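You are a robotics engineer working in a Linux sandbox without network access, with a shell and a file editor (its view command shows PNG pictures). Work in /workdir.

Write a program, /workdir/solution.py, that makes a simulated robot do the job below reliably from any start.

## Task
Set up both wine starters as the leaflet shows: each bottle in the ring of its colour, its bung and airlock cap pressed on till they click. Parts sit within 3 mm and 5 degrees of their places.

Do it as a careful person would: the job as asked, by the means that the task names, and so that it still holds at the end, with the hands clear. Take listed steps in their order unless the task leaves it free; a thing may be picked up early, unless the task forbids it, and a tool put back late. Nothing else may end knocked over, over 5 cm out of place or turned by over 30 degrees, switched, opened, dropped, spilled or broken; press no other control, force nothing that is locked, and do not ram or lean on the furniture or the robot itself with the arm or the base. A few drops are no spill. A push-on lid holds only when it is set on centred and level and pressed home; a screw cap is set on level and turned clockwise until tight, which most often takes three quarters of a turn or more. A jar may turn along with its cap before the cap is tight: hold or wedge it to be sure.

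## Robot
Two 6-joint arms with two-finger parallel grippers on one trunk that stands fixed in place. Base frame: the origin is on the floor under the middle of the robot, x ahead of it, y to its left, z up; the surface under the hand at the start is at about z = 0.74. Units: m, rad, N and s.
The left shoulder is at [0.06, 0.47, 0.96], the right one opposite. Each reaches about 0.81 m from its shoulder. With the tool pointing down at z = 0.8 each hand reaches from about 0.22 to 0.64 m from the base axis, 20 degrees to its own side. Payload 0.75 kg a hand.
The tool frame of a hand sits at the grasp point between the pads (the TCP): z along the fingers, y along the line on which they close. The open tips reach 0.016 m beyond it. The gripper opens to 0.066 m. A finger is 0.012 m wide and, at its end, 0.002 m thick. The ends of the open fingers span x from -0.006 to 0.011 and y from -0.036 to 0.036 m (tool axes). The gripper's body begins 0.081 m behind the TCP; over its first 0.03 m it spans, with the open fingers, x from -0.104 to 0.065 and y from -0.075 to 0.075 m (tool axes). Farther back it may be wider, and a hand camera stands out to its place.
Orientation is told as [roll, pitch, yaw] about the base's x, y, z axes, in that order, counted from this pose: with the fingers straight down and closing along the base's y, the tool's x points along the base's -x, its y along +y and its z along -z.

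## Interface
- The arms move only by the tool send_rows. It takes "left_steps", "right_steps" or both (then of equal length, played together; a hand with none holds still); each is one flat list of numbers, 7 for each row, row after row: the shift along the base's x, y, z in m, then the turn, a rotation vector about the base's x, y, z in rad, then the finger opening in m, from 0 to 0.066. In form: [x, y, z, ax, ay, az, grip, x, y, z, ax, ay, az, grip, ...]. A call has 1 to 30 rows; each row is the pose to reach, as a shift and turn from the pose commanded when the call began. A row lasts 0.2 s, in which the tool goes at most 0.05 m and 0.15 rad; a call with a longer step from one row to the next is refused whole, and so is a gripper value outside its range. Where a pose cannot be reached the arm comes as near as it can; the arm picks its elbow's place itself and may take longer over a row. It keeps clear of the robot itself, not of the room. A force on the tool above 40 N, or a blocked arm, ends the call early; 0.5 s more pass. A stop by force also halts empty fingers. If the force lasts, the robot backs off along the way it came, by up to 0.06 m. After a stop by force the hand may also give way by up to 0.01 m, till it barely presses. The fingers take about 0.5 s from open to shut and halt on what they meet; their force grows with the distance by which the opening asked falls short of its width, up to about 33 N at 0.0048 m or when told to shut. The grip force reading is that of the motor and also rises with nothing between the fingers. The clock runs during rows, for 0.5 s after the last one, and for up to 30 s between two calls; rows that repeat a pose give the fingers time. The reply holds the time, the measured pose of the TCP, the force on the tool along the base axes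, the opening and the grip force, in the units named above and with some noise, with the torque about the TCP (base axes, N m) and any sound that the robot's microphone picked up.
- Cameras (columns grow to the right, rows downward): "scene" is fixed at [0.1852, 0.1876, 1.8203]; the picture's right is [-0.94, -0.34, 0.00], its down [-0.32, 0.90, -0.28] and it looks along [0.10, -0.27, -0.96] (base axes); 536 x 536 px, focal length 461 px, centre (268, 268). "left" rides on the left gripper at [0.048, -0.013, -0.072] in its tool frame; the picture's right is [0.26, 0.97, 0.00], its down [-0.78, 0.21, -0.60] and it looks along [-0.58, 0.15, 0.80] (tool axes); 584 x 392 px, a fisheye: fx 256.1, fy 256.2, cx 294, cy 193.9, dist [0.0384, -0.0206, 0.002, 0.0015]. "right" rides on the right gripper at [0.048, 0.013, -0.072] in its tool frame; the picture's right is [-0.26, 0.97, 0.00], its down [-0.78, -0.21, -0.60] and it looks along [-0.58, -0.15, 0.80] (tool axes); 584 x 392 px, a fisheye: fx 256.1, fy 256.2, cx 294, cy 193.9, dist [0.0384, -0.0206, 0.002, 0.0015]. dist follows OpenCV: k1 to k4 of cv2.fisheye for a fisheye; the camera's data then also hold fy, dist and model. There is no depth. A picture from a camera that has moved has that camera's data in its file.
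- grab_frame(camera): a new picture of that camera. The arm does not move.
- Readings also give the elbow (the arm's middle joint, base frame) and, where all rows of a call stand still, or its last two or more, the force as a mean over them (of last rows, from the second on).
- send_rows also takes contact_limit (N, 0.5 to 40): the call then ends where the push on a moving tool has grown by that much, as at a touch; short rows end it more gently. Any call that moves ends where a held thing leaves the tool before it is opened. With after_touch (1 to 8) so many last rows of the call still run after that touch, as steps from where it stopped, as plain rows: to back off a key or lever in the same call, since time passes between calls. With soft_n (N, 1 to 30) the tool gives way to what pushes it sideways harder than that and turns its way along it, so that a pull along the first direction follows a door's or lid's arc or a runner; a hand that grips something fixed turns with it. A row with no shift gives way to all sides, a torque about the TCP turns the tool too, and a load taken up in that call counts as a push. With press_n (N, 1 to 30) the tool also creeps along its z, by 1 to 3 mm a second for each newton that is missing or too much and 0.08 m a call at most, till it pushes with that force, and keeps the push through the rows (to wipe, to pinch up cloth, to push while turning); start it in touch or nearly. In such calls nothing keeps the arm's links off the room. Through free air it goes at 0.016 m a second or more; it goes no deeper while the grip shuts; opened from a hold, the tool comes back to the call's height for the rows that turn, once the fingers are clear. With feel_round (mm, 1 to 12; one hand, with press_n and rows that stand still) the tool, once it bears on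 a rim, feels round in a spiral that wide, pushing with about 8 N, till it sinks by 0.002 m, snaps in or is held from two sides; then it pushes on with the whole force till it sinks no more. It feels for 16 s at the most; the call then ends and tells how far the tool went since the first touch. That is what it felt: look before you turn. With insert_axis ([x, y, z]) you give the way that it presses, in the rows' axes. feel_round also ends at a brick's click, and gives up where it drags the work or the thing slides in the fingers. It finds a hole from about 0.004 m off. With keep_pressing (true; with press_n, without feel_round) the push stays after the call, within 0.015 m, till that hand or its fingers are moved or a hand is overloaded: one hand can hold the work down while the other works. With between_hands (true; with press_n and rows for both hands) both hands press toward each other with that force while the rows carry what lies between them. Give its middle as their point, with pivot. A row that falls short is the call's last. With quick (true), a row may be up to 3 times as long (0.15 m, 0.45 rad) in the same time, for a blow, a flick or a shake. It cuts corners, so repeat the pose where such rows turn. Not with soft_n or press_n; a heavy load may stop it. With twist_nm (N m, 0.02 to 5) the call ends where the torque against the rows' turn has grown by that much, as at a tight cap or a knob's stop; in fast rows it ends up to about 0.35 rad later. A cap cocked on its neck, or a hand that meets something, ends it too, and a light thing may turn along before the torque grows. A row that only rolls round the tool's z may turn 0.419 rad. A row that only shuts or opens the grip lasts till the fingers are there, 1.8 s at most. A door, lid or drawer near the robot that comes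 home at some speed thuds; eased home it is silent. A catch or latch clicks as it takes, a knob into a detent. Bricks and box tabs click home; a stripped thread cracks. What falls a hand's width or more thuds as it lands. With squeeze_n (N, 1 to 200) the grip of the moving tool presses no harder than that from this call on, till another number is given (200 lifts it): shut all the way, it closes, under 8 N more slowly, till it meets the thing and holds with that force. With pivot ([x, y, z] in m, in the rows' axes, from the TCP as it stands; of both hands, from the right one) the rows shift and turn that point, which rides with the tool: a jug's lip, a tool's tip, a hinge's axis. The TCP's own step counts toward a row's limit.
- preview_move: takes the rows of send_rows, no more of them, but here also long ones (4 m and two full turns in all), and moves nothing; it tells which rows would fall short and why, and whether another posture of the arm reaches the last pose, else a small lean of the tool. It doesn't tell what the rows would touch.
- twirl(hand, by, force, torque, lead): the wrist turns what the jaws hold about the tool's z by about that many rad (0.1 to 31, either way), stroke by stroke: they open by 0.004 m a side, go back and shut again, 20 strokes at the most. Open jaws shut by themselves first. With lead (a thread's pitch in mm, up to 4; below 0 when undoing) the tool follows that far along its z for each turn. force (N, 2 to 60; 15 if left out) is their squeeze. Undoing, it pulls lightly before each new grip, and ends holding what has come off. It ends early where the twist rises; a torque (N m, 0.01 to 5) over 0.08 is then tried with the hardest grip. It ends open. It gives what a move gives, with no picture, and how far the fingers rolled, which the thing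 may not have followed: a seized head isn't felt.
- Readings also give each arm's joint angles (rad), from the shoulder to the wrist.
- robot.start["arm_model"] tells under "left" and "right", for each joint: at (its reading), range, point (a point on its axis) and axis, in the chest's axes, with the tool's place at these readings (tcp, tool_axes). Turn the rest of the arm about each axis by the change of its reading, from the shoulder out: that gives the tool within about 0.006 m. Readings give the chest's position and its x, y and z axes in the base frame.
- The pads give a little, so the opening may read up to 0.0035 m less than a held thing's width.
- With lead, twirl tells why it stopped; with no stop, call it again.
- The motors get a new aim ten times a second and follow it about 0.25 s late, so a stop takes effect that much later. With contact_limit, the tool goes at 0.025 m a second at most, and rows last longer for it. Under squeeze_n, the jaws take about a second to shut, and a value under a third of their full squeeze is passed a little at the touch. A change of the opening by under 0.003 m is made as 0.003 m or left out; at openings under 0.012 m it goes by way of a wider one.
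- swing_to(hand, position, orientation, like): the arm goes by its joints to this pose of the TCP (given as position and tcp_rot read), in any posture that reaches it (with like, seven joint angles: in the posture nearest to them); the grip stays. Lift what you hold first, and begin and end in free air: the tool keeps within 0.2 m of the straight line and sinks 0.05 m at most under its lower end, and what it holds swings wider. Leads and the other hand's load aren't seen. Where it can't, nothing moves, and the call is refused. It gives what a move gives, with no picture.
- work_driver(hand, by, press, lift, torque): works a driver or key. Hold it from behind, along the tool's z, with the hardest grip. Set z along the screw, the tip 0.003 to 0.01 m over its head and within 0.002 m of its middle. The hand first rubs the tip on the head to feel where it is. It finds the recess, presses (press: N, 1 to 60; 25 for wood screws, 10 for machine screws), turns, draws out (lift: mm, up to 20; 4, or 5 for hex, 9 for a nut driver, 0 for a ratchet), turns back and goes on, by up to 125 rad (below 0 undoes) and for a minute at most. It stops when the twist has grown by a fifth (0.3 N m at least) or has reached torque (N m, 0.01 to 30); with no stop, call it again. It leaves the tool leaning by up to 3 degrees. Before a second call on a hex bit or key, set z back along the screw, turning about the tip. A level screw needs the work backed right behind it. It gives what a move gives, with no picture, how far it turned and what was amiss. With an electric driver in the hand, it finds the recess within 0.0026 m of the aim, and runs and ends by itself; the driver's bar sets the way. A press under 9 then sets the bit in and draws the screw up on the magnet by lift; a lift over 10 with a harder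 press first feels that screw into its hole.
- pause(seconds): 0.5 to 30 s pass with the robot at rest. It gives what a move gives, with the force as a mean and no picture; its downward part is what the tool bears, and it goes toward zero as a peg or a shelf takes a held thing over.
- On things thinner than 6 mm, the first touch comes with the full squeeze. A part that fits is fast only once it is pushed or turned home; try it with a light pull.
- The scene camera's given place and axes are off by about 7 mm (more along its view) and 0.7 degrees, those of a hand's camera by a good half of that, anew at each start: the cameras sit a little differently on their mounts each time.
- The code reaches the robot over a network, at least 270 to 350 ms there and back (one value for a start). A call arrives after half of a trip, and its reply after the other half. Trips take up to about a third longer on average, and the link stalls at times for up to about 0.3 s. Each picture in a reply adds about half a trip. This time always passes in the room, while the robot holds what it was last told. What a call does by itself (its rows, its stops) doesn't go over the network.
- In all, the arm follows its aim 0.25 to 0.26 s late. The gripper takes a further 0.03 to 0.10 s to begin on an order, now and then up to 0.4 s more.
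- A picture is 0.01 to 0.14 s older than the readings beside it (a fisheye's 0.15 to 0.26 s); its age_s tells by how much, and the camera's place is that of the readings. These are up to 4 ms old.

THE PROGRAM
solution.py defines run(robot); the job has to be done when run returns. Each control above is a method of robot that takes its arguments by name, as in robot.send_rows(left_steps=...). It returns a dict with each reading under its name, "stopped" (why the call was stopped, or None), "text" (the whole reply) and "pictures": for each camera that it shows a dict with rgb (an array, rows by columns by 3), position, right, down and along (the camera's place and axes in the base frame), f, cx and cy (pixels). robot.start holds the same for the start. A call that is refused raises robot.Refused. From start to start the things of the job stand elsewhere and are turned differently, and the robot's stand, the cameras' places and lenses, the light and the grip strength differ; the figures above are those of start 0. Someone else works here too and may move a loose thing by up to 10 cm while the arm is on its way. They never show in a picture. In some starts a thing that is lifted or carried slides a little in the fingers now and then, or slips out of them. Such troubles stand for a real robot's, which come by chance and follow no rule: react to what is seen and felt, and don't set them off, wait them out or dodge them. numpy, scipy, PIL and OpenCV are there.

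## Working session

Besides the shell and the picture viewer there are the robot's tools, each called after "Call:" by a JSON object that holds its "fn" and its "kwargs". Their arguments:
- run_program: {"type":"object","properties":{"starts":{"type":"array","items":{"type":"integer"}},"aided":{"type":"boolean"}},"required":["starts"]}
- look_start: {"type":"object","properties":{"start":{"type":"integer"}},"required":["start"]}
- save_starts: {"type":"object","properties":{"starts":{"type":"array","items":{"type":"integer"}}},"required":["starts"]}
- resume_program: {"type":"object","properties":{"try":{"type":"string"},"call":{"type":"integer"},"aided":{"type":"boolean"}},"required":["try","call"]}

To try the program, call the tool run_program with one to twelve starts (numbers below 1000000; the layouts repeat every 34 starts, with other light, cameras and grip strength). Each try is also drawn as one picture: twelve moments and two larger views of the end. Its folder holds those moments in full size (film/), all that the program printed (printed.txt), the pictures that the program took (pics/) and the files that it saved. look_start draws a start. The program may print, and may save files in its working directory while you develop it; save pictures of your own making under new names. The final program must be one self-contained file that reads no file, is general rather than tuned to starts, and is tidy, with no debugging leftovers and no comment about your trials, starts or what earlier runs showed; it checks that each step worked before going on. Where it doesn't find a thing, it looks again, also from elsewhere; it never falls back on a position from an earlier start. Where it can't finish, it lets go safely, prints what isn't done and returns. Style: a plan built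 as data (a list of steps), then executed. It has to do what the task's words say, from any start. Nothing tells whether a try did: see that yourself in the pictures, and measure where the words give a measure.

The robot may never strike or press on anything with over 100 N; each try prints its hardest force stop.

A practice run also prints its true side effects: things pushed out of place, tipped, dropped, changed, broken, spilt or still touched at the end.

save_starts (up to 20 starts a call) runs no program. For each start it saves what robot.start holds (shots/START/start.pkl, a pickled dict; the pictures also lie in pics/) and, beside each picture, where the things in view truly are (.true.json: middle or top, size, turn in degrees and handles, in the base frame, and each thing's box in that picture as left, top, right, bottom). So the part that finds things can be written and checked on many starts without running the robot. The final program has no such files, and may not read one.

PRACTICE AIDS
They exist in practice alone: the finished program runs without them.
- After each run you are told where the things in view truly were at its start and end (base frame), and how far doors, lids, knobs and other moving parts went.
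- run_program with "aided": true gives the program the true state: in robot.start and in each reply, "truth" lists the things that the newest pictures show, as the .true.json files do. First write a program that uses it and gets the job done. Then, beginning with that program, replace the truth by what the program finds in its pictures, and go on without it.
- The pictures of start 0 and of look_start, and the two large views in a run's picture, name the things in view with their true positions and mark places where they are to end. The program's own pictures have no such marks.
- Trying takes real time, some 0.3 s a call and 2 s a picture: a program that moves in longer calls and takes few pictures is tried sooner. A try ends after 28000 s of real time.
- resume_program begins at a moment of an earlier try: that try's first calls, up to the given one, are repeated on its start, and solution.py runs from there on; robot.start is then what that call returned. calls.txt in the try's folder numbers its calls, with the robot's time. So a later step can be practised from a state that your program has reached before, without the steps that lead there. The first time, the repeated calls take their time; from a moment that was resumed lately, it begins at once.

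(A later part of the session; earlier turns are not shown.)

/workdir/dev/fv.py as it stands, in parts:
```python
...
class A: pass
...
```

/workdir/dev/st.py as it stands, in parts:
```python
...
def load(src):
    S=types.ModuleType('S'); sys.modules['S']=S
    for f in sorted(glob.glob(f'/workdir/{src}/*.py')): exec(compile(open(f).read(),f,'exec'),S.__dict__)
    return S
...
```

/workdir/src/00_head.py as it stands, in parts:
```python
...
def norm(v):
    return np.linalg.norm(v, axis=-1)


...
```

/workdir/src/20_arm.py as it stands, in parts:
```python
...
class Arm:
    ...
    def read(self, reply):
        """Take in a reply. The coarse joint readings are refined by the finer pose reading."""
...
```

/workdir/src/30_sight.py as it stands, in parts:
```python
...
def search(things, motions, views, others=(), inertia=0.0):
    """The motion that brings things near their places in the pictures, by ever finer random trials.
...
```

```bash
cd /workdir/dev && cat > b12.py <<'E'
import pickle,glob,sys,re,numpy as np
np.set_printoptions(precision=0,suppress=True,linewidth=200)
def state(e,xy):
    T=[t for t in e.get('reply',{}).get('truth') or [] if np.linalg.norm(np.subtract(t['centre'][:2],xy))<.015]
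    g=lambda n:next((t for t in T if t['name']==n or n=='bottle' and 'starter' in t['name']),None)
    return g('airlock bell'),g('airlock'),g('airlock cap'),g('bottle')
def caps(pats):
  for f in sorted(sum((glob.glob(f'/workdir/runs/{p}*/log.pkl') for p in pats),[])):
    L=pickle.load(open(f,'rb')); lines=open(f[:-7]+'trace.txt').read().split('\n'); name=None; note={}
    for l in lines:
        m=re.match(r'\[(\d+)',l)
        if not m: continue
        c=int(m.group(1)); k=re.search(r'PICK (.*) (left|right) cost \S+ pitch (\d+)',l)
        if k: name,side,pitch=k.groups(); ce=None
        if ' enter' in l and ce is None: ce=c
        if re.search(r' step \[|finish|let_go|!!',l): note[c]=note.get(c,'')+re.sub(r'\s+',' ',l.split('s]',1)[1])
        if 'let_go' in l and name=='cap' and ce and side+'_position' in L[c].get('reply',{}):
            p=L[c]['reply'][side+'_position'][:2]
            cs=[t for t in L[c]['reply'].get('truth') or [] if t['name']=='airlock cap' and t['centre'][2]>.96]
            if cs: yield f.split('/')[-2],side,pitch,L,ce,c,min(cs,key=lambda t:np.linalg.norm(np.subtract(t['centre'][:2],p)))['centre'][:2],note
if __name__=='__main__':
  for run,side,pitch,L,ce,c1,xy,note in caps(sys.argv[1:]):
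    seq=[(c,*state(L[c],xy)) for c in range(ce,c1+3) if L[c]['name']=='send_rows']; seq=[s for s in seq if s[1] and s[2] and s[3]]
    if not seq: continue
    off=lambda s:(np.subtract(s[1]['centre'],s[2]['centre'])*1e3)[:2]
    if np.linalg.norm(off(seq[-1])-off(seq[0]))<1.9: continue
    print(run,side,pitch); a0=np.array(seq[0][2]['centre'])
    for s in seq:
        c,b,a,k,bo=s
        if k['centre'][2]<.988: print('  ',c,'bell',(np.subtract(b['centre'],a0)*1e3),b['tilt'],int(b['yaw']),'| air',(np.subtract(a['centre'],a0)*1e3),a['tilt'],int(a['yaw']),'| cap',(np.subtract(k['centre'],a0)*1e3),k['tilt'],int(k['yaw']),note.get(c,'')[:66])
E
timeout 500 python3 b12.py 035 036 043 | sed 's/\.\( \|\]\)/\1/g' | cut -c1-175
```

```text
035_start50 right 35
   612 bell [ 1 -2 11] 1 -145 | air [0 0 0] 1 -64 | cap [ 1 -1 45] 1 11  step [ 0.5 0.4 78.1] ang0.7 load 0 fz 3 gap 41.6
   613 bell [ 1 -2 11] 2 -145 | air [ 0 -1  0] 2 -64 | cap [ 1 -2 42] 1 11  step [ 0.8 -0.7 74.7] ang0.9 load 0 fz 2 gap 41.6 finish
   614 bell [ 0 -1 11] 2 -144 | air [ 0 -1  0] 2 -64 | cap [ 1 -2 41] 1 11 
   615 bell [ 0 -1 11] 1 -144 | air [0 0 0] 1 -64 | cap [ 0 -1 38] 1 11  step [-0.5 0.6 70.9] ang1.1 load 0 fz 3 gap 41.6
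   616 bell [ 0 -1 11] 1 -144 | air [0 0 0] 1 -64 | cap [ 0 -1 38] 1 11  step [ 0 0.2 70.8] ang1.1 load 0 fz 4 gap 41.6
   617 bell [ 0  0 11] 1 -144 | air [0 0 0] 1 -64 | cap [ 1  0 38] 1 11  step [ 0.8 0.8 70.4] ang0.8 load -3 fz 9 gap 41.6
   618 bell [ 0  0 11] 1 -144 | air [0 0 0] 1 -64 | cap [ 1  0 37] 1 11  step [ 0.6 0.6 70.4] ang0.5 load -6 fz 9 gap 41.6
   619 bell [ 0 -1 11] 1 -144 | air [0 0 0] 1 -64 | cap [ 0 -1 37] 1 11  step [ 0.1 0.1 70.3] ang0.5 load -9 fz 12 gap 41.6
   620 bell [ 0 -1 11] 1 -144 | air [0 0 0] 1 -64 | cap [ 0 -1 36] 1 11  !! {'heard': 'snap'} step [-0.2 0.3 69.2] ang0.5 load -12 fz 18 g
   621 bell [ 0  0 11] 1 -144 | air [0 0 0] 1 -64 | cap [ 0 -1 36] 1 11 
   622 bell [ 0  0 11] 1 -144 | air [0 0 0] 1 -64 | cap [ 0 -1 36] 1 11 
036_start64 right 35
   548 bell [ 0 -1 11] 1 28 | air [0 0 0] 1 48 | cap [ 0  0 47] 1 119  step [ 0.5 -0.5 80.5] ang0.8 load 0 fz 1 gap 41.8
   549 bell [ 0 -1 11] 1 28 | air [0 0 0] 1 48 | cap [-1  0 47] 2 119  step [-0.4 0 80.8] ang0.6 load 0 fz 1 gap 41.8
   550 bell [ 0 -1 11] 1 28 | air [0 0 0] 1 48 | cap [-1  1 44] 1 119  step [-0.4 0.2 77.8] ang0.7 load 0 fz 2 gap 41.8
   551 bell [ 0 -1 11] 1 28 | air [0 0 0] 1 48 | cap [-1  0 42] 1 119  step [-0.1 -0.4 75.2] ang0.9 load 0 fz 2 gap 41.8
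   552 bell [ 0 -1 11] 1 28 | air [0 0 0] 1 48 | cap [ 0  0 39] 1 118  step [ 0.1 -0.8 72.1] ang1.1 load 0 fz 4 gap 41.8 finish
   553 bell [ 0 -2 11] 1 28 | air [0 0 0] 1 48 | cap [ 0 -1 38] 1 118 
   554 bell [ 0 -1 11] 1 28 | air [0 0 0] 1 48 | cap [ 0  0 38] 1 118  step [-0 -0.3 71 ] ang1.0 load 0 fz 4 gap 41.8
   555 bell [-1 -2 11] 0 29 | air [0 1 0] 0 48 | cap [ 0  1 37] 1 119  step [ 0.2 0.9 70.8] ang0.6 load -3 fz 6 gap 41.8
   556 bell [-1 -2 11] 0 29 | air [0 1 0] 0 48 | cap [ 0  1 37] 1 119  step [ 0.3 0.8 70.8] ang0.4 load -6 fz 10 gap 41.8
   557 bell [-1 -2 11] 0 29 | air [0 1 0] 0 48 | cap [-1  1 37] 1 119  step [-0 0.9 70.6] ang0.3 load -9 fz 11 gap 41.8
   558 bell [-1 -2 11] 0 29 | air [0 1 0] 0 48 | cap [-1  1 37] 1 119  step [ 0.3 0.8 70.5] ang0.3 load -12 fz 14 gap 41.8
   559 bell [-1 -2 11] 0 29 | air [-1  1  0] 0 48 | cap [-1  0 36] 1 119  !! {'heard': 'snap'} step [ 0.2 -0.2 69.7] ang0.4 load -15 fz 18 
   560 bell [-1 -2 11] 0 29 | air [0 1 0] 1 48 | cap [ 0  0 36] 1 119 
   561 bell [-1 -2 11] 0 29 | air [0 1 0] 0 48 | cap [ 0  1 36] 0 119 
036_start65 right 35
   616 bell [ 1 -1 11] 2 -9 | air [0 1 0] 2 66 | cap [ 1  1 43] 2 -76  step [-0.1 1.2 77.6] ang1.0 load 0 fz 4 gap 41.7
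   617 bell [ 1 -1 11] 2 -9 | air [0 1 0] 2 66 | cap [ 2  0 40] 1 -76  step [ 1.3 0.4 73.8] ang1.3 load 0 fz 2 gap 41.7 finish
   618 bell [ 0 -2 11] 2 -9 | air [0 1 0] 2 66 | cap [ 2  0 39] 1 -76 
   619 bell [ 0 -2 11] 2 -8 | air [1 1 0] 2 66 | cap [ 2  0 37] 1 -77  step [ 0.8 0.5 71.6] ang1.2 load 0 fz 6 gap 41.7
   620 bell [ 1 -2 11] 2 -8 | air [1 1 0] 2 66 | cap [ 2  1 37] 1 -77  step [ 1 1 71.5] ang1.0 load 0 fz 7 gap 41.7
   621 bell [ 1 -2 11] 2 -8 | air [1 1 0] 2 67 | cap [ 2  1 37] 1 -77  step [ 1.5 0.9 71.3] ang0.7 load -3 fz 6 gap 41.7
   622 bell [ 0 -2 10] 1 -8 | air [0 1 0] 1 67 | cap [ 1  0 37] 2 -77  step [ 0.2 0.9 70.8] ang0.6 load -6 fz 11 gap 41.7
   623 bell [ 0 -2 10] 1 -8 | air [ 0  0 -1] 1 67 | cap [ 0  0 36] 2 -76  step [-0.4 0 70.3] ang0.6 load -9 fz 11 gap 41.7
   624 bell [ 0 -2 10] 1 -8 | air [ 0  1 -1] 1 67 | cap [ 1  0 35] 1 -76  !! {'heard': 'snap'} step [ 0.3 0.6 69.6] ang0.3 load -12 fz 21 g
   625 bell [ 1 -1 10] 1 -8 | air [ 1  1 -1] 1 67 | cap [ 1  1 36] 1 -77 
   626 bell [ 0 -2 10] 1 -8 | air [ 0  1 -1] 1 67 | cap [ 0  0 35] 1 -76 
036_start71 right 44
   584 bell [-1  1 11] 1 -14 | air [0 0 0] 1 34 | cap [ 0  0 43] 1 4  step [-0.5 -0.9 75.9] ang0.9 load 0 fz 2 gap 41.7
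   585 bell [-1  1 11] 1 -14 | air [0 0 0] 1 34 | cap [ 0  2 41] 1 4  step [-0.2 0.8 74 ] ang0.6 load 0 fz 3 gap 41.7 finish
   586 bell [-1  1 11] 1 -14 | air [0 0 0] 1 34 | cap [ 0  2 40] 1 4 
   587 bell [ 0  3 11] 1 -13 | air [0 0 0] 1 36 | cap [ 0  1 38] 1 4  step [ 0 -0.3 71.2] ang0.8 load 0 fz 1 gap 41.7
   588 bell [ 0  3 11] 1 -13 | air [0 0 0] 1 36 | cap [ 1  0 38] 1 3  step [ 0.9 -0.3 71.2] ang0.6 load 0 fz 4 gap 41.7
   589 bell [ 0  3 11] 1 -13 | air [0 0 0] 1 36 | cap [ 1  1 38] 1 4  step [ 0.9 0.6 70.9] ang0.4 load -3 fz 6 gap 41.7
   590 bell [ 0  3 11] 1 -13 | air [0 0 0] 1 36 | cap [ 1  1 38] 1 4  step [ 0.8 0.7 70.8] ang0.5 load -6 fz 10 gap 41.7
   591 bell [ 0  3 11] 1 -13 | air [0 0 0] 1 36 | cap [ 0  1 38] 1 4  step [-0 0.4 70.7] ang0.6 load -9 fz 12 gap 41.7
   592 bell [ 0  3 11] 1 -13 | air [0 0 0] 1 36 | cap [ 0  1 37] 1 4  step [ 0.2 0.3 70.3] ang0.4 load -12 fz 15 gap 41.7
   593 bell [-1  3 11] 1 -13 | air [0 0 0] 1 36 | cap [ 0  1 37] 1 4  step [ 0.3 0 70.1] ang0.5 load -15 fz 17 gap 41.7
   594 bell [-1  3 11] 1 -13 | air [0 0 0] 1 36 | cap [ 0  0 36] 1 4  !! {'heard': 'snap'} step [-0.3 -0.7 68.9] ang0.8 load -18 fz 20 
   595 bell [-1  3 11] 1 -13 | air [0 0 0] 1 36 | cap [ 0  0 36] 1 4 
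   596 bell [-1  2 11] 0 -13 | air [ 0 -1  0] 0 36 | cap [ 0 -1 36] 0 4 
036_start73 left 35
   578 bell [-1 -1 11] 1 8 | air [0 0 0] 1 158 | cap [ 0 -1 44] 1 64  step [-0.5 -0.3 78.5] ang1.1 load 0 fz 3 gap 41.9
   579 bell [-1 -1 11] 1 8 | air [0 0 0] 1 158 | cap [ 0  1 40] 1 64  step [ 0.3 1.3 73.5] ang1.7 load 0 fz 3 gap 41.9 finish
   580 bell [-1 -1 11] 1 8 | air [0 0 0] 1 158 | cap [ 0  1 39] 1 64 
   581 bell [ 0 -1 11] 1 8 | air [0 0 0] 1 158 | cap [ 0  0 37] 1 64  step [-0.2 0.5 71 ] ang1.7 load 0 fz 2 gap 41.9
   582 bell [ 0 -1 11] 1 8 | air [0 0 0] 1 158 | cap [ 1 -1 37] 1 64  step [ 0.4 -0.6 71.2] ang1.3 load 0 fz 5 gap 41.9
   583 bell [ 1 -1 11] 2 8 | air [0 0 0] 2 158 | cap [ 1 -1 37] 1 64  step [ 0.6 -1 71 ] ang1.1 load -3 fz 8 gap 41.9
   584 bell [ 1 -1 11] 1 8 | air [0 0 0] 1 158 | cap [ 0 -1 37] 1 64  step [ 0.4 -0.5 70.8] ang0.8 load -6 fz 8 gap 41.9
   585 bell [ 0 -1 10] 1 8 | air [0 0 0] 1 158 | cap [ 0 -1 36] 1 64  step [ 0.7 -0.4 70.6] ang0.6 load -9 fz 13 gap 41.9
   586 bell [ 0 -1 10] 1 8 | air [ 0  0 -1] 1 158 | cap [ 0 -1 36] 1 65  step [ 0.2 -0.1 70.3] ang0.5 load -12 fz 16 gap 41.9
   587 bell [ 0 -1 10] 1 8 | air [ 0  0 -1] 1 158 | cap [ 0  0 35] 1 64  !! {'heard': 'snap'} step [-0 -0 69.4] ang0.6 load -15 fz 20 ga
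   588 bell [ 0 -1 11] 1 8 | air [-1  1  0] 1 158 | cap [-1  0 36] 1 64 
   589 bell [ 0 -1 10] 1 8 | air [-1  0 -1] 1 158 | cap [-1  0 35] 1 64 
043_start49 right 44
   624 bell [ 0 -1 11] 1 -149 | air [0 0 0] 1 -126 | cap [-1  0 47] 0 -6  step [-0.7 0.4 80.8] ang0.4 load 0 fz 1 gap 41.8
   630 bell [ 0 -1 11] 1 -149 | air [0 0 0] 1 -126 | cap [-1  0 46] 0 -6  step [-1.3 -0.3 79.5] ang0.5 load 0 fz -1 gap 41.8
   632 bell [ 0 -1 11] 1 -149 | air [0 0 0] 1 -126 | cap [ 0  0 47] 1 -6  step [ 0.2 0.3 80.6] ang0.0 load 0 fz 4 gap 41.8
   633 bell [ 0 -1 11] 1 -149 | air [0 0 0] 1 -126 | cap [ 0  0 40] 0 -6  step [-0.1 -0.4 74.3] ang0.7 load 0 fz 3 gap 41.8 finish
   634 bell [ 0 -1 11] 1 -149 | air [0 0 0] 1 -126 | cap [ 0  0 40] 0 -6 
   635 bell [ 1  0 11] 1 -149 | air [0 1 0] 1 -127 | cap [ 0  1 39] 0 -6  step [ 0.2 0.6 72.2] ang0.6 load 0 fz 3 gap 41.8
   636 bell [ 1  0 11] 1 -149 | air [0 1 0] 1 -127 | cap [ 0  1 38] 0 -6  step [ 0.5 0.7 71.3] ang0.5 load 0 fz 4 gap 41.8
   637 bell [ 1  0 11] 0 -149 | air [0 1 0] 0 -127 | cap [ 0  1 37] 0 -6  step [ 0.4 0.7 71.1] ang0.5 load -3 fz 3 gap 41.8
   638 bell [ 1  0 11] 0 -149 | air [0 1 0] 0 -127 | cap [ 0  0 37] 0 -6  step [ 0.3 0.3 70.8] ang0.6 load -6 fz 6 gap 41.8
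   639 bell [ 1  0 11] 0 -149 | air [0 1 0] 0 -127 | cap [ 0  0 37] 0 -6  step [ 0.2 0.4 70.8] ang0.4 load -9 fz 12 gap 41.8
   640 bell [ 1  0 11] 0 -150 | air [-1  1  0] 0 -127 | cap [-1  1 36] 0 -6  !! {'heard': 'snap'} step [-0.5 0.6 69.6] ang0.5 load -12 fz 15 g
   641 bell [ 1  0 11] 0 -149 | air [0 1 0] 0 -127 | cap [ 0  1 36] 0 -6 
   642 bell [ 1  0 11] 0 -149 | air [-1  1  0] 0 -127 | cap [-1  1 36] 0 -6 
```

```bash
cd /workdir && for r in 037_start64 038_start24 039_start24 040_start24; do echo "== $r"; ls runs/$r | tr '\n' ' '; tail -5 runs/$r/printed.txt | cut -c1-300; tail -45 runs/$r/solution.py | head -0; done; diff <(cat src_bak8/*.py dev/rec.py) runs/038_start24/solution.py | head -70; ls -t dev/*.py | head -30 | tr '\n' ' '
```

```text
== 037_start64
calls.txt film film.png log.pkl pics printed.txt solution.py trace.txt Both wine starters are set up.
== 038_start24
calls.txt film film.png out.pkl pics printed.txt solution.py == 039_start24
calls.txt film film.png out.pkl pics printed.txt solution.py == 040_start24
calls.txt film film.png out.pkl pics printed.txt solution.py 2022,2128c2022,2044
< # ---- development recorder (not part of the final program)
< import pickle as _pickle, copy as _copy, time as _time
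< np.set_printoptions(precision=1, suppress=True, linewidth=200)
< _LOG, _TXT, _NOW = [], open('trace.txt', 'w'), [0.0]
< def _say(*a):
<     print(f'[{len(_LOG) - 1} {_NOW[0]:.0f}s]', *a, file=_TXT, flush=True)
< class _Recorder:
<     def __init__(self, robot):
<         self._r = robot; self.start = robot.start; self.Refused = robot.Refused
<         _LOG.append(dict(name='start', reply=dict(robot.start)))
<     def __getattr__(self, name):
<         def call(**kw):
<             try: reply = getattr(self._r, name)(**kw)
<             except self.Refused as e:
<                 _LOG.append(dict(name=name, kw=kw, refused=str(e))); _say('REFUSED', name, e); raise
<             keep = dict(reply); keep.pop('text', None)
<             if keep.get('pictures'): keep['pictures'] = {c: dict(p, rgb=cv2.imencode('.png', np.asarray(p['rgb'], np.uint8))[1]) for c, p in keep['pictures'].items()}
<             _LOG.append(dict(name=name, kw=kw, reply=keep)); _NOW[0] = reply.get('time_s', _NOW[0])
<             odd = {k: v for k, v in reply.items() if not k.startswith(('left_', 'right_', 'chest', 'truth', 'pictures', 'text', 'time_s', 'stops so', 'taken', 'head pan')) and 'allow a turn' not in k and v is not None}
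<             if odd and name != 'preview_move': _say('   !!', str(odd)[:260])
<             return reply
<         return call
< def _plain(t): return (t.name, t.pose.p.copy(), t.pose.R.copy())
< def _wrap(owner, name, before=None, after=None):
<     get = owner.get if isinstance(owner, dict) else lambda n, d=None: getattr(owner, n, d)
<     f = get(name, None)
<     if f is None: return
<     def g(*a, **k):
<         if before: before(*a, **k)
<         try: r = f(*a, **k)
<         except Trouble as e:
<             if not getattr(e, 'told', 0): _say('TROUBLE in', name, ':', e); e.told = 1
<             raise
<         if after: after(r, *a, **k)
<         return r
<     if isinstance(owner, dict): owner[name] = g
<     else: setattr(owner, name, g)
< _G = globals()
< def _tag(views, *a, **k):
<     for i, v in enumerate(views): v.index = len(_LOG) - len(views) + i
< _wrap(Robot, 'look', after=_tag)
< _FITS, _QUIET = [], [0]
< def _after_fit(r, free, views, others=(), *a, **k):
<     if _QUIET[0]: return
<     things = list(dict.fromkeys(b for g, _ in free for b in g if isinstance(b, Thing)))
<     _FITS.append(dict(things=[_plain(t) for t in things], others=[_plain(t) for t in others if t not in things and isinstance(t, Thing)],
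<                       views=[(v.index, v.pose.p.copy(), v.pose.R.copy(), [(b.pose.p, b.pose.R, b.faces) for b in v.fingers], v.arm.balance) for v in views]))
<     _say('    fit', len(_FITS) - 1, ' '.join(f"{t.name}:" + '/'.join(f'{showing(t, [v], others):.1f}' for v in views) for t in things))
< _wrap(_G, 'fit', after=_after_fit)
< def _q1(*a, **k): _QUIET[0] = 1; _say('survey')
< def _q0(r, w, *a, **k):
<     _QUIET[0] = 0
<     _say('stock', ' '.join(f"{t.name}{(t.pose.p * 1e3).round().astype(int).tolist()}" + ('' if t.pose.axis[2] > .99 else f'z{t.pose.axis[2]:.2f}') for t in w.world.things).replace(', ', ','))
<     _LOG[-1]['calibration'] = [(a.errors, a.mount.p, a.mount.R, a.balance) for a in w.arms]
< _wrap(Worker, 'survey', _q1, _q0)
< def _hand(arm):
<     h = arm.held.pose; g = h.inverse() @ PAD * 1e3
<     return f'pad-on-part h{g[2]:.1f} r{norm(g[:2]):.1f} tilt{np.degrees(angle_between((arm.pose() @ h).axis, UP)):.1f} gap{arm.gap * 1e3:.1f}'
< def _pos(s): 
<     return f'{s.position() * 1e3} ang{np.degrees(angle_between((s.arm.pose() @ s.arm.held.pose).axis, (s.target or s.seat.pose).axis)):.1f}'
< _wrap(Worker, 'reach_for', lambda w, hold, part: _say('PICK', part.name, hold.arm.side, f'cost {hold.cost:.1f} pitch {np.degrees(angle_between(-hold.tool.axis, part.pose.axis)):.0f}', part.pose.p * 1e3))
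< _wrap(Worker, 'find_again', after=lambda r, w, arm, part, *a: _say('  found', part.pose.p * 1e3, f'tilt{np.degrees(angle_between(part.pose.axis, UP)):.1f}'))
< def _htrue(arm):
<     p = Thing(arm.held.name, arm.pose() @ arm.held.pose); t = _truth(p, .06)
<     return f"true {(np.array(t['centre']) - p.middle) * 1e3} tilt {t['tilt']}" if t else ''
< _wrap(Worker, 'finds_in_hand', after=lambda r, w, arm: _say('  hold', r, _hand(arm), _htrue(arm)))
< def _truth(thing, d=.03):
<     c = [t for t in _LOG[-1].get('reply', {}).get('truth') or [] if t['name'] == _TN.get(thing.name) and norm(np.array(t['centre']) - thing.middle) < d]
<     return min(c, key=lambda t: norm(np.array(t['centre']) - thing.middle)) if c else None
dev/b12.py dev/resume.py dev/rl4.py dev/rl3.py dev/b11.py dev/b10.py dev/b9.py dev/cov.py dev/rl2.py dev/rl.py dev/offl.py dev/wall6.py dev/wall5.py dev/wall4.py dev/wall3.py dev/wall2.py dev/wall.py dev/rec.py dev/k1.py dev/exp5.py dev/exp4.py dev/j7.py dev/j6.py dev/j5.py dev/exp3.py dev/j4.py dev/exp2.py dev/j3.py dev/j2.py dev/j1.py 
```

```bash
cd /workdir/dev && diff <(cat ../src_bak8/*.py) <(head -2100 ../runs/042_start64/solution.py) | grep -v "^> _\|^> def _\|^>  *_" | head -60; timeout 500 python3 b12.py 042 | sed 's/\.\( \|\]\)/\1/g' | cut -c1-150 | head -70
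```

```text
1035a1036
>     perch: float = 0.0  # how far above home it is left to come to rest before it is pressed
1047c1048
<     "cap": Fitting(2, 10 * MM, 43 * MM, 78 * MM, 69 * MM, 0.6 * MM, 34, squeeze=FULL_GRIP, clicks=True),
---
>     "cap": Fitting(2, 10 * MM, 43 * MM, 78 * MM, 69 * MM, 0.6 * MM, 34, squeeze=FULL_GRIP, clicks=True, perch=2 * MM),
1573c1574
<             if height < rim - 3 * MM or stalls == 3:
---
>             if height < rim - 2.5 * MM or stalls == 3:
1575c1576
<             self.arm.step(self.goal(min(height, rim + 3 * MM) - 3.5 * MM), self.foot, GENTLY)
---
>             self.arm.step(self.goal(np.clip(height - 3.5 * MM, rim - 4 * MM, rim - 0.5 * MM)), self.foot, GENTLY)
1577c1578,1585
<         return self.position()[2] < rim - 3 * MM
---
>         return self.position()[2] < rim - 2.5 * MM
> 
>     def perch(self):
>         """Let the part slide onto its seat by its own weight, which jolts nothing, and take it again."""
>         arm, fitting = self.arm, self.fitting
>         arm.grip(opening_for(self.name))
>         arm.settle(self.goal(fitting.home + fitting.perch), self.foot, 0.7 * fitting.play, 12)
>         arm.grip(0, LIGHT_GRIP)
1593a1602,1603
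>             if fitting.perch:
>                 self.perch()
2019a2030,2100
> 
> 
> # ---- development recorder (not part of the final program)
> import pickle as _pickle, copy as _copy, time as _time
> np.set_printoptions(precision=1, suppress=True, linewidth=200)
>     print(f'[{len(_LOG) - 1} {_NOW[0]:.0f}s]', *a, file=_TXT, flush=True)
> class _Recorder:
>     def __init__(self, robot):
>         self._r = robot; self.start = robot.start; self.Refused = robot.Refused
>     def __getattr__(self, name):
>         def call(**kw):
>             try: reply = getattr(self._r, name)(**kw)
>             except self.Refused as e:
>             keep = dict(reply); keep.pop('text', None)
>             if keep.get('pictures'): keep['pictures'] = {c: dict(p, rgb=cv2.imencode('.png', np.asarray(p['rgb'], np.uint8))[1]) for c, p in keep['pictures'].items()}
>             odd = {k: v for k, v in reply.items() if not k.startswith(('left_', 'right_', 'chest', 'truth', 'pictures', 'text', 'time_s', 'stops so', 'taken', 'head pan')) and 'allow a turn' not in k and v is not None}
>             if odd and name != 'preview_move': _say('   !!', str(odd)[:260])
>             return reply
>         return call
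>     get = owner.get if isinstance(owner, dict) else lambda n, d=None: getattr(owner, n, d)
>     f = get(name, None)
>     if f is None: return
>     def g(*a, **k):
>         if before: before(*a, **k)
>         try: r = f(*a, **k)
>         except Trouble as e:
>             if not getattr(e, 'told', 0): _say('TROUBLE in', name, ':', e); e.told = 1
>             raise
>         if after: after(r, *a, **k)
>         return r
>     if isinstance(owner, dict): owner[name] = g
042_start68 right 27
   548 bell [ 1 -1 11] 1 -57 | air [0 0 0] 1 105 | cap [ 0 -1 44] 1 30  step [-0.4 -0.7 77.7] ang1.4 load 0 fz 1 gap 41.8
   549 bell [ 1 -1 11] 1 -57 | air [0 0 0] 1 105 | cap [ 0 -1 43] 1 30  step [-0.1 0.2 76.7] ang1.2 load 0 fz 4 gap 41.8
   550 bell [ 1 -1 11] 1 -57 | air [0 0 0] 1 105 | cap [ 0 -1 40] 1 30  step [-0.2 0 73.9] ang1.3 load 0 fz 3 gap 41.8 finish
   551 bell [ 1 -1 11] 1 -57 | air [0 0 0] 1 105 | cap [ 0 -1 38] 1 30 
   552 bell [ 1 -1 11] 1 -57 | air [0 0 0] 1 105 | cap [ 0 -1 38] 1 30  step [ 0.2 0 71.3] ang1.1 load 0 fz 4 gap 64.7
   553 bell [ 1 -1 11] 1 -57 | air [ 0 -1  0] 1 106 | cap [ 1 -1 38] 1 30 
   554 bell [ 1 -1 11] 1 -57 | air [ 0 -1  0] 1 106 | cap [ 1 -1 38] 1 30 
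   555 bell [ 1 -1 12] 1 -58 | air [1 0 1] 1 105 | cap [ 2  1 38] 1 30  step [ 0.1 0.2 69.7] ang1.1 load 0 fz 3 gap 41.5
   556 bell [ 0 -2 11] 2 -59 | air [1 0 0] 1 105 | cap [ 1  1 38] 1 30  step [ 0.2 0.1 68.9] ang1.0 load -3 fz 4 gap 41.5
   557 bell [-1 -3 11] 0 -59 | air [1 0 0] 0 105 | cap [ 1  0 37] 0 31  step [-0.2 -0.3 68.7] ang0.9 load -6 fz 5 gap 41.5
   558 bell [-1 -3 11] 0 -59 | air [1 0 0] 0 105 | cap [ 1  0 37] 0 31  step [-0.6 0 68.8] ang0.8 load -9 fz 9 gap 41.5
   559 bell [-1 -3 11] 0 -59 | air [1 0 0] 0 105 | cap [ 1  0 37] 0 30  step [-0.5 -0.5 68.6] ang0.7 load -12 fz 11 gap 41.5
   560 bell [-1 -3 11] 0 -59 | air [1 0 0] 0 105 | cap [ 1 -1 37] 0 31  step [-0.4 -1 68.6] ang0.9 load -15 fz 10 gap 41.5
   561 bell [-1 -3 11] 0 -59 | air [1 0 0] 0 105 | cap [ 1  0 37] 0 31  step [ 0.1 -0.8 68.5] ang0.8 load -18 fz 14 gap 41.5
   562 bell [-1 -3 11] 0 -59 | air [0 0 0] 0 105 | cap [ 1 -1 37] 0 31  step [-0.3 -0.9 68.4] ang0.8 load -21 fz 15 gap 41.5
   563 bell [-1 -3 11] 0 -59 | air [0 0 0] 0 105 | cap [ 0  0 36] 0 31  !! {'heard': 'snap'} step [-0.8 -0.8 67.2] ang1.0 load -24 fz 19 
   564 bell [-1 -3 11] 0 -59 | air [1 0 0] 0 105 | cap [ 1  0 36] 0 31 
   565 bell [-1 -3 11] 0 -59 | air [1 0 0] 0 105 | cap [ 1  0 36] 0 31 
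042_start68 right 35
   607 bell [ 1  1 11] 0 -124 | air [0 0 0] 0 167 | cap [ 1  1 47] 1 102  step [ 0.7 0.3 80.8] ang0.5 load 0 fz 3 gap 41.5
   608 bell [ 1  1 11] 0 -124 | air [0 0 0] 0 167 | cap [ 0  0 46] 1 102  step [-0 -0.3 79.3] ang0.8 load 0 fz 2 gap 41.5
   609 bell [ 1  1 11] 0 -124 | air [0 0 0] 0 167 | cap [ 0  1 47] 1 102  step [ 0.2 1.1 80.2] ang0.5 load 0 fz 1 gap 41.5
   610 bell [ 1  1 11] 0 -124 | air [0 0 0] 0 167 | cap [-1 -1 46] 0 102  step [-1.7 -1.5 79.4] ang1.0 load 0 fz -3 gap 41.5
   614 bell [ 1  1 11] 0 -124 | air [0 0 0] 0 167 | cap [ 0 -1 43] 1 102  step [-0.6 -1.1 76.7] ang0.9 load 0 fz 2 gap 41.5
   615 bell [ 1  1 11] 0 -124 | air [0 0 0] 0 167 | cap [ 1  1 43] 1 101  step [ 0.3 0.5 76.7] ang0.4 load 0 fz -0 gap 41.5
   616 bell [ 0  1 11] 0 -124 | air [0 0 0] 0 167 | cap [ 1  1 40] 1 101  step [ 0.4 0.3 73.2] ang0.4 load 0 fz 4 gap 41.5 finish
   617 bell [-3 -2 11] 0 -145 | air [0 0 0] 0 164 | cap [ 0  0 37] 0 101 
   618 bell [-3 -2 11] 0 -145 | air [0 0 0] 0 164 | cap [ 0  0 37] 0 101  step [-0.2 0.4 71.3] ang0.5 load 0 fz 4 gap 65.5
   619 bell [-3 -2 11] 0 -145 | air [0 0 0] 0 164 | cap [ 0  0 37] 0 101  step [ 0.4 -0.8 70.4] ang0.6 load 0 fz 2 gap 65.5
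   620 bell [-3 -2 11] 0 -145 | air [0 0 0] 0 164 | cap [ 0  0 37] 0 101  step [ 0.4 -0.2 70.8] ang0.5 load 0 fz -0 gap 65.5
   621 bell [-3 -2 11] 0 -145 | air [0 0 0] 0 164 | cap [ 0  0 37] 0 101  step [ 0.1 0.1 69.5] ang0.4 load 0 fz 1 gap 65.5
   622 bell [-3 -2 11] 0 -145 | air [0 0 0] 0 164 | cap [ 0  0 37] 0 101  step [-1.1 -1 69.1] ang0.8 load 0 fz -4 gap 65.5
   623 bell [-3 -2 11] 0 -145 | air [0 0 0] 0 164 | cap [ 0  0 37] 0 101  step [ 0 0.5 70.5] ang0.2 load 0 fz -1 gap 65.5
   624 bell [-3 -2 11] 0 -145 | air [0 0 0] 0 164 | cap [ 0  0 37] 0 101  step [-0.4 0.3 70.5] ang0.2 load 0 fz -1 gap 65.5
   625 bell [-3 -2 11] 0 -145 | air [0 0 0] 0 164 | cap [ 0  0 37] 0 101  step [ 0.2 -0.1 71.4] ang0.1 load 0 fz -1 gap 65.5
   626 bell [-3 -2 11] 0 -145 | air [0 0 0] 0 164 | cap [ 0  0 38] 0 102 
   627 bell [-3 -2 11] 0 -145 | air [0 0 0] 0 164 | cap [ 0  0 38] 0 101 
   628 bell [-3 -2 11] 0 -145 | air [0 0 0] 0 164 | cap [ 0  0 37] 0 102  step [ 0.2 -0.5 72 ] ang0.2 load 0 fz 1 gap 41.5
   629 bell [-2 -2 11] 0 -145 | air [0 0 0] 0 164 | cap [ 1  0 37] 0 101  step [ 0.5 -0 71.8] ang0.1 load -3 fz 7 gap 41.5
   630 bell [-2 -1 11] 0 -145 | air [0 0 0] 0 164 | cap [ 0  0 37] 0 101  step [ 0.2 0.5 71.6] ang0.1 load -6 fz 8 gap 41.5
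   631 bell [-2 -1 11] 0 -145 | air [0 0 0] 0 164 | cap [ 0  0 36] 0 101  !! {'heard': 'snap'} step [ 0.2 -0.1 70.5] ang0.1 load -9 fz 12 g
   632 bell [-2 -2 11] 0 -145 | air [0 0 0] 0 164 | cap [ 0  0 36] 0 101 
   633 bell [-2 -2 11] 0 -145 | air [0 0 0] 0 164 | cap [ 0  0 36] 0 101 
```

```bash
cd /workdir/dev && cat > b13.py <<'E'
import pickle,glob,sys,re,numpy as np
from scipy.spatial.transform import Rotation as Ro
np.set_printoptions(precision=2,suppress=True,linewidth=200)
def off(e,xy):
    T=[t for t in e.get('reply',{}).get('truth') or [] if np.linalg.norm(np.subtract(t['centre'][:2],xy))<.03 and t['centre'][2]>.9]
    b=[t for t in T if t['name']=='airlock bell']; a=[t for t in T if t['name']=='airlock']
    if a and b: return np.subtract(b[0]['centre'],a[0]['centre'])*1e3,b[0]['tilt'],a[0]['tilt']
R_=[]
for f in sorted(sum((glob.glob(f'/workdir/runs/{p}_*/log.pkl') for p in sys.argv[1:]),[])):
    L=pickle.load(open(f,'rb')); lines=open(f[:-7]+'trace.txt').read().split('\n'); name=None
    for l in lines:
        m=re.match(r'\[(\d+)',l)
        if not m: continue
        c=int(m.group(1))
        k=re.search(r'PICK (.*) (left|right) cost \S+ pitch (\d+)',l)
        if k: name,side,pitch=k.groups(); ce=None; errs=[]; fits=[]
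        if ' enter' in l: ce=c
        k=re.search(r' fit (\d+)',l)
        if k: fi=int(k.group(1))
        k=re.search(r'bell TRUE .* err \[(.*?)\]',l)
        if k and 'peek' not in l and ce: errs.append(np.array(k.group(1).split(),float)); fits.append((c,fi))
        if 'let_go' in l and name=='bell' and ce and c+2<len(L) and side+'_tcp_rot' in L[c].get('reply',{}) and len(errs)>3:
            r=L[c]['reply']; R=Ro.from_euler('xyz',r[side+'_tcp_rot']).as_matrix()@np.diag([-1.,1,-1]); p=np.array(r[side+'_position'])
            f2=R[:2,2]/np.linalg.norm(R[:2,2]); lat=np.array([-f2[1],f2[0]]); B=np.array([f2,lat])
            b,a=off(L[c],p[:2]),off(L[c+2],p[:2])
            if a and b: R_.append(dict(run=f.split('/')[-2],side=side,pitch=int(pitch),B=B,errs=np.array([B@e[:2] for e in errs[-4:]]),ez=[e[2] for e in errs[-4:]],before=B@b[0][:2],after=B@a[0][:2],fits=fits[-4:],letgo=c))
pickle.dump(R_,open('b13.pkl','wb'))
E=np.array([r['errs'] for r in R_]); A=np.array([r['after'] for r in R_]); Bf=np.array([r['before'] for r in R_])
print(len(E),'err mean',E.mean(0).ravel(),'sd',E.std(0).ravel(),'ez',np.mean([r['ez'] for r in R_],0),np.std([r['ez'] for r in R_],0))
for i in (0,1): print(np.corrcoef(np.column_stack([E[:,:,i],Bf[:,i],A[:,i]]).T))
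pairs=[(a,b) for a,b in zip(R_,R_[1:]) if a['run']==b['run'] and a['side']==b['side']]
print(len(pairs),[np.corrcoef([a['after'][i] for a,b in pairs],[b['after'][i] for a,b in pairs])[0,1] for i in (0,1)])
E
timeout 560 python3 b13.py 032 033 034 035 036 042 043; cat fv2.py | head -50; cat fv.py | head -40
```

```text
106 err mean [-0.02  0.1   0.07  0.12 -0.01  0.07 -0.07  0.14] sd [0.57 0.6  0.59 0.53 0.55 0.51 0.55 0.43] ez [0.17 0.27 0.19 0.14] [0.54 0.53 0.54 0.59]
[[ 1.    0.59  0.56  0.51 -0.35 -0.27]
 [ 0.59  1.    0.75  0.49 -0.38 -0.37]
 [ 0.56  0.75  1.    0.52 -0.26 -0.3 ]
 [ 0.51  0.49  0.52  1.   -0.47 -0.31]
 [-0.35 -0.38 -0.26 -0.47  1.    0.79]
 [-0.27 -0.37 -0.3  -0.31  0.79  1.  ]]
[[ 1.    0.62  0.62  0.53 -0.25 -0.18]
 [ 0.62  1.    0.66  0.54 -0.3  -0.27]
 [ 0.62  0.66  1.    0.54 -0.3  -0.29]
 [ 0.53  0.54  0.54  1.   -0.22 -0.13]
 [-0.25 -0.3  -0.3  -0.22  1.    0.68]
 [-0.18 -0.27 -0.29 -0.13  0.68  1.  ]]
20 [np.float64(-0.1651750631439849), np.float64(-0.06105177305574174)]
"""fv2.py run:fit[p] ... : tiles centred on the first thing, half-size in mm by env H"""
from fv import *
import os
H=float(os.environ.get('H',50))*1e-3; ims=[]; cache={}
for a in sys.argv[1:]:
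    run,f=a.split(':')
    if run not in cache: cache={run:rawload(run)}
    L=cache[run]; T,O,V=rebuild(L,int(f.strip('p')))
    for v in V:
        c=T[0].middle; half=int(np.clip(H/S.norm(c-v.pose.p)*256,20,190))
        im=cv2.resize(draw(v,[] if 'p' in f else T,[t for t in O+T if not(T[0].name=='bell' and t.name=='airlock')],z=200/half,crop=c,half=half),(400,400))
        if v.pose.R[2,1]>0: im=np.ascontiguousarray(im[::-1,::-1])
        cv2.putText(im,f'{a} #{v.index}',(4,16),0,.5,(255,255,0),1); ims.append(im)
n=4 if len(ims)>3 else len(ims); ims+=[0*ims[0]]*(-len(ims)%n)
cv2.imwrite('/workdir/v/m.png',np.vstack([np.hstack(ims[i:i+n]) for i in range(0,len(ims),n)]))
"""fv.py run fit-numbers... : overlays of recorded fits"""
from lab import *
class A: pass
def rebuild(L,i):
    F=L[0]['fits'][i]; mk=lambda t:S.Thing(t[0],S.Pose(t[1],t[2])); T=list(map(mk,F['things'])); O=list(map(mk,F['others'])); V=[]
    for idx,p,R,fb,bal in F['views']:
        e=L[idx]; pic=e['reply']['pictures'][e['kw']['camera']]
        if pic['rgb'].ndim<3: pic['rgb']=cv2.imdecode(pic['rgb'],1)
        v=S.View.__new__(S.View); v.arm=A(); v.arm.balance=bal; v.focal=np.array([pic['f'],pic['fy']]); v.centre=np.array([pic['cx'],pic['cy']]); v.lens=np.r_[pic['dist'][::-1],1]
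        v.raw=pic['rgb']; v.rgb=cv2.GaussianBlur(np.asarray(pic['rgb'],np.float32)/255,(0,0),.7); v.pose=S.Pose(p,R); v.fingers=[S.Block(S.Pose(a,b),c) for a,b,c in fb]; v.truth=e['reply'].get('truth'); v.index=idx; V.append(v)
    return T,O,V
def rawload(run): return pickle.load(open(glob.glob(f'/workdir/runs/{run}*/log.pkl')[0],'rb'))
def tile(v,T,O,size=400,plain=False,zoom=1.):
    pts=np.vstack([t.pose@t.surface for t in T]); px=v.project(pts); ok=v.covers(px); 
    if ok.sum()>3: px=px[ok]
    c=(px.max(0)+px.min(0))/2; half=int(max((px.max(0)-px.min(0)).max()/2/zoom+12,25)); z=size/(2*half)
    ray=v.rays(c[None])[0]
    im=draw(v,[] if plain else T,O+T,z=z,crop=v.pose.p+.1*ray,half=half); im=cv2.resize(im,(size,size))
    if v.pose.R[2,1]>0: im=np.ascontiguousarray(im[::-1,::-1])
    return im
if __name__=='__main__':
    L=rawload(sys.argv[1]); ims=[]
    for a in sys.argv[2:]:
        plain='p' in a; top='t' in a; i=int(a.strip('pt')); T,O,V=rebuild(L,i)
        for v in V:
            im=tile(v,T,O,plain=plain) if not top else None
            if top:
                im=tile(v,T[:1],O+T[1:],plain=plain,zoom=.6) if plain else None
                if im is None:
                    pts=T[0].pose.p; half=int(np.clip(0.045/S.norm(pts-v.pose.p)*256,25,150)); im=cv2.resize(draw(v,T,O+T,z=200/half,crop=pts,half=half),(400,400))
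                    if v.pose.R[2,1]>0: im=np.ascontiguousarray(im[::-1,::-1])
            cv2.putText(im,f'{a} #{v.index}',(4,16),0,.55,(255,255,0),1); ims.append(im)
    n=4 if len(ims)>6 else min(3,len(ims)); ims+=[0*ims[0]]*(-len(ims)%n)
    cv2.imwrite('/workdir/v/m.png',np.vstack([np.hstack(ims[i:i+n]) for i in range(0,len(ims),n)]))
```

```bash
cd /workdir && cat src_bak10/*.py | cmp - solution.py && echo same; wc -l solution.py; cat build.sh; ls; ls dev | head -80
```

```text
same
2041 solution.py
#!/bin/sh
cd /workdir
if [ "$1" = final ]; then cat src/*.py > solution.py; else cat src/*.py dev/rec.py > solution.py; fi
python3 -c "import ast;ast.parse(open('/workdir/solution.py').read())" && wc -l solution.py
build.sh
dev
pics
runs
sab.sh
shots
solution.py
src
src_bak1
src_bak10
src_bak2
src_bak3
src_bak4
src_bak5
src_bak6
src_bak7
src_bak8
src_bak9
start0
tr.sh
v
al.py
an1.py
an2.py
an3.py
arm1.py
b1.py
b10.py
b11.py
b12.py
b13.pkl
b13.py
b2.py
b3.py
b4.py
b5.py
b6.py
b7.py
b8.py
b9.py
base0.py
c_012_start25.pkl
c_012_start3.pkl
c_013_start0.pkl
c_013_start20.pkl
c_013_start23.pkl
c_013_start29.pkl
c_013_start31.pkl
c_013_start6.pkl
c_013_start7.pkl
c_013_start8.pkl
cal1.py
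cal2.py
cal2_007_start19_left.pkl
cal2_007_start19_right.pkl
cal2_007_start24_left.pkl
cal2_007_start24_right.pkl
cal2_007_start42_left.pkl
cal2_007_start42_right.pkl
cal3.py
cal_007_start19.pkl
cal_007_start24.pkl
cal_007_start42.pkl
caps.pkl
cl.py
cov.py
cov0.txt
dim.py
dims.py
dims2.py
dims3.py
drop.py
dyn1.py
dyn2.py
dyn3.py
dyn4.py
e1.py
e2.py
e3.py
e4.py
e5.py
e6.py
ed.py
exp1.py
exp2.py
exp3.py
exp4.py
exp5.py
fing.py
fr.py
fr2.py
ft.py
ft2.py
ft3.py
fv.py
fv2.py
inv.py
j1.py
j2.py
j3.py
j4.py
```

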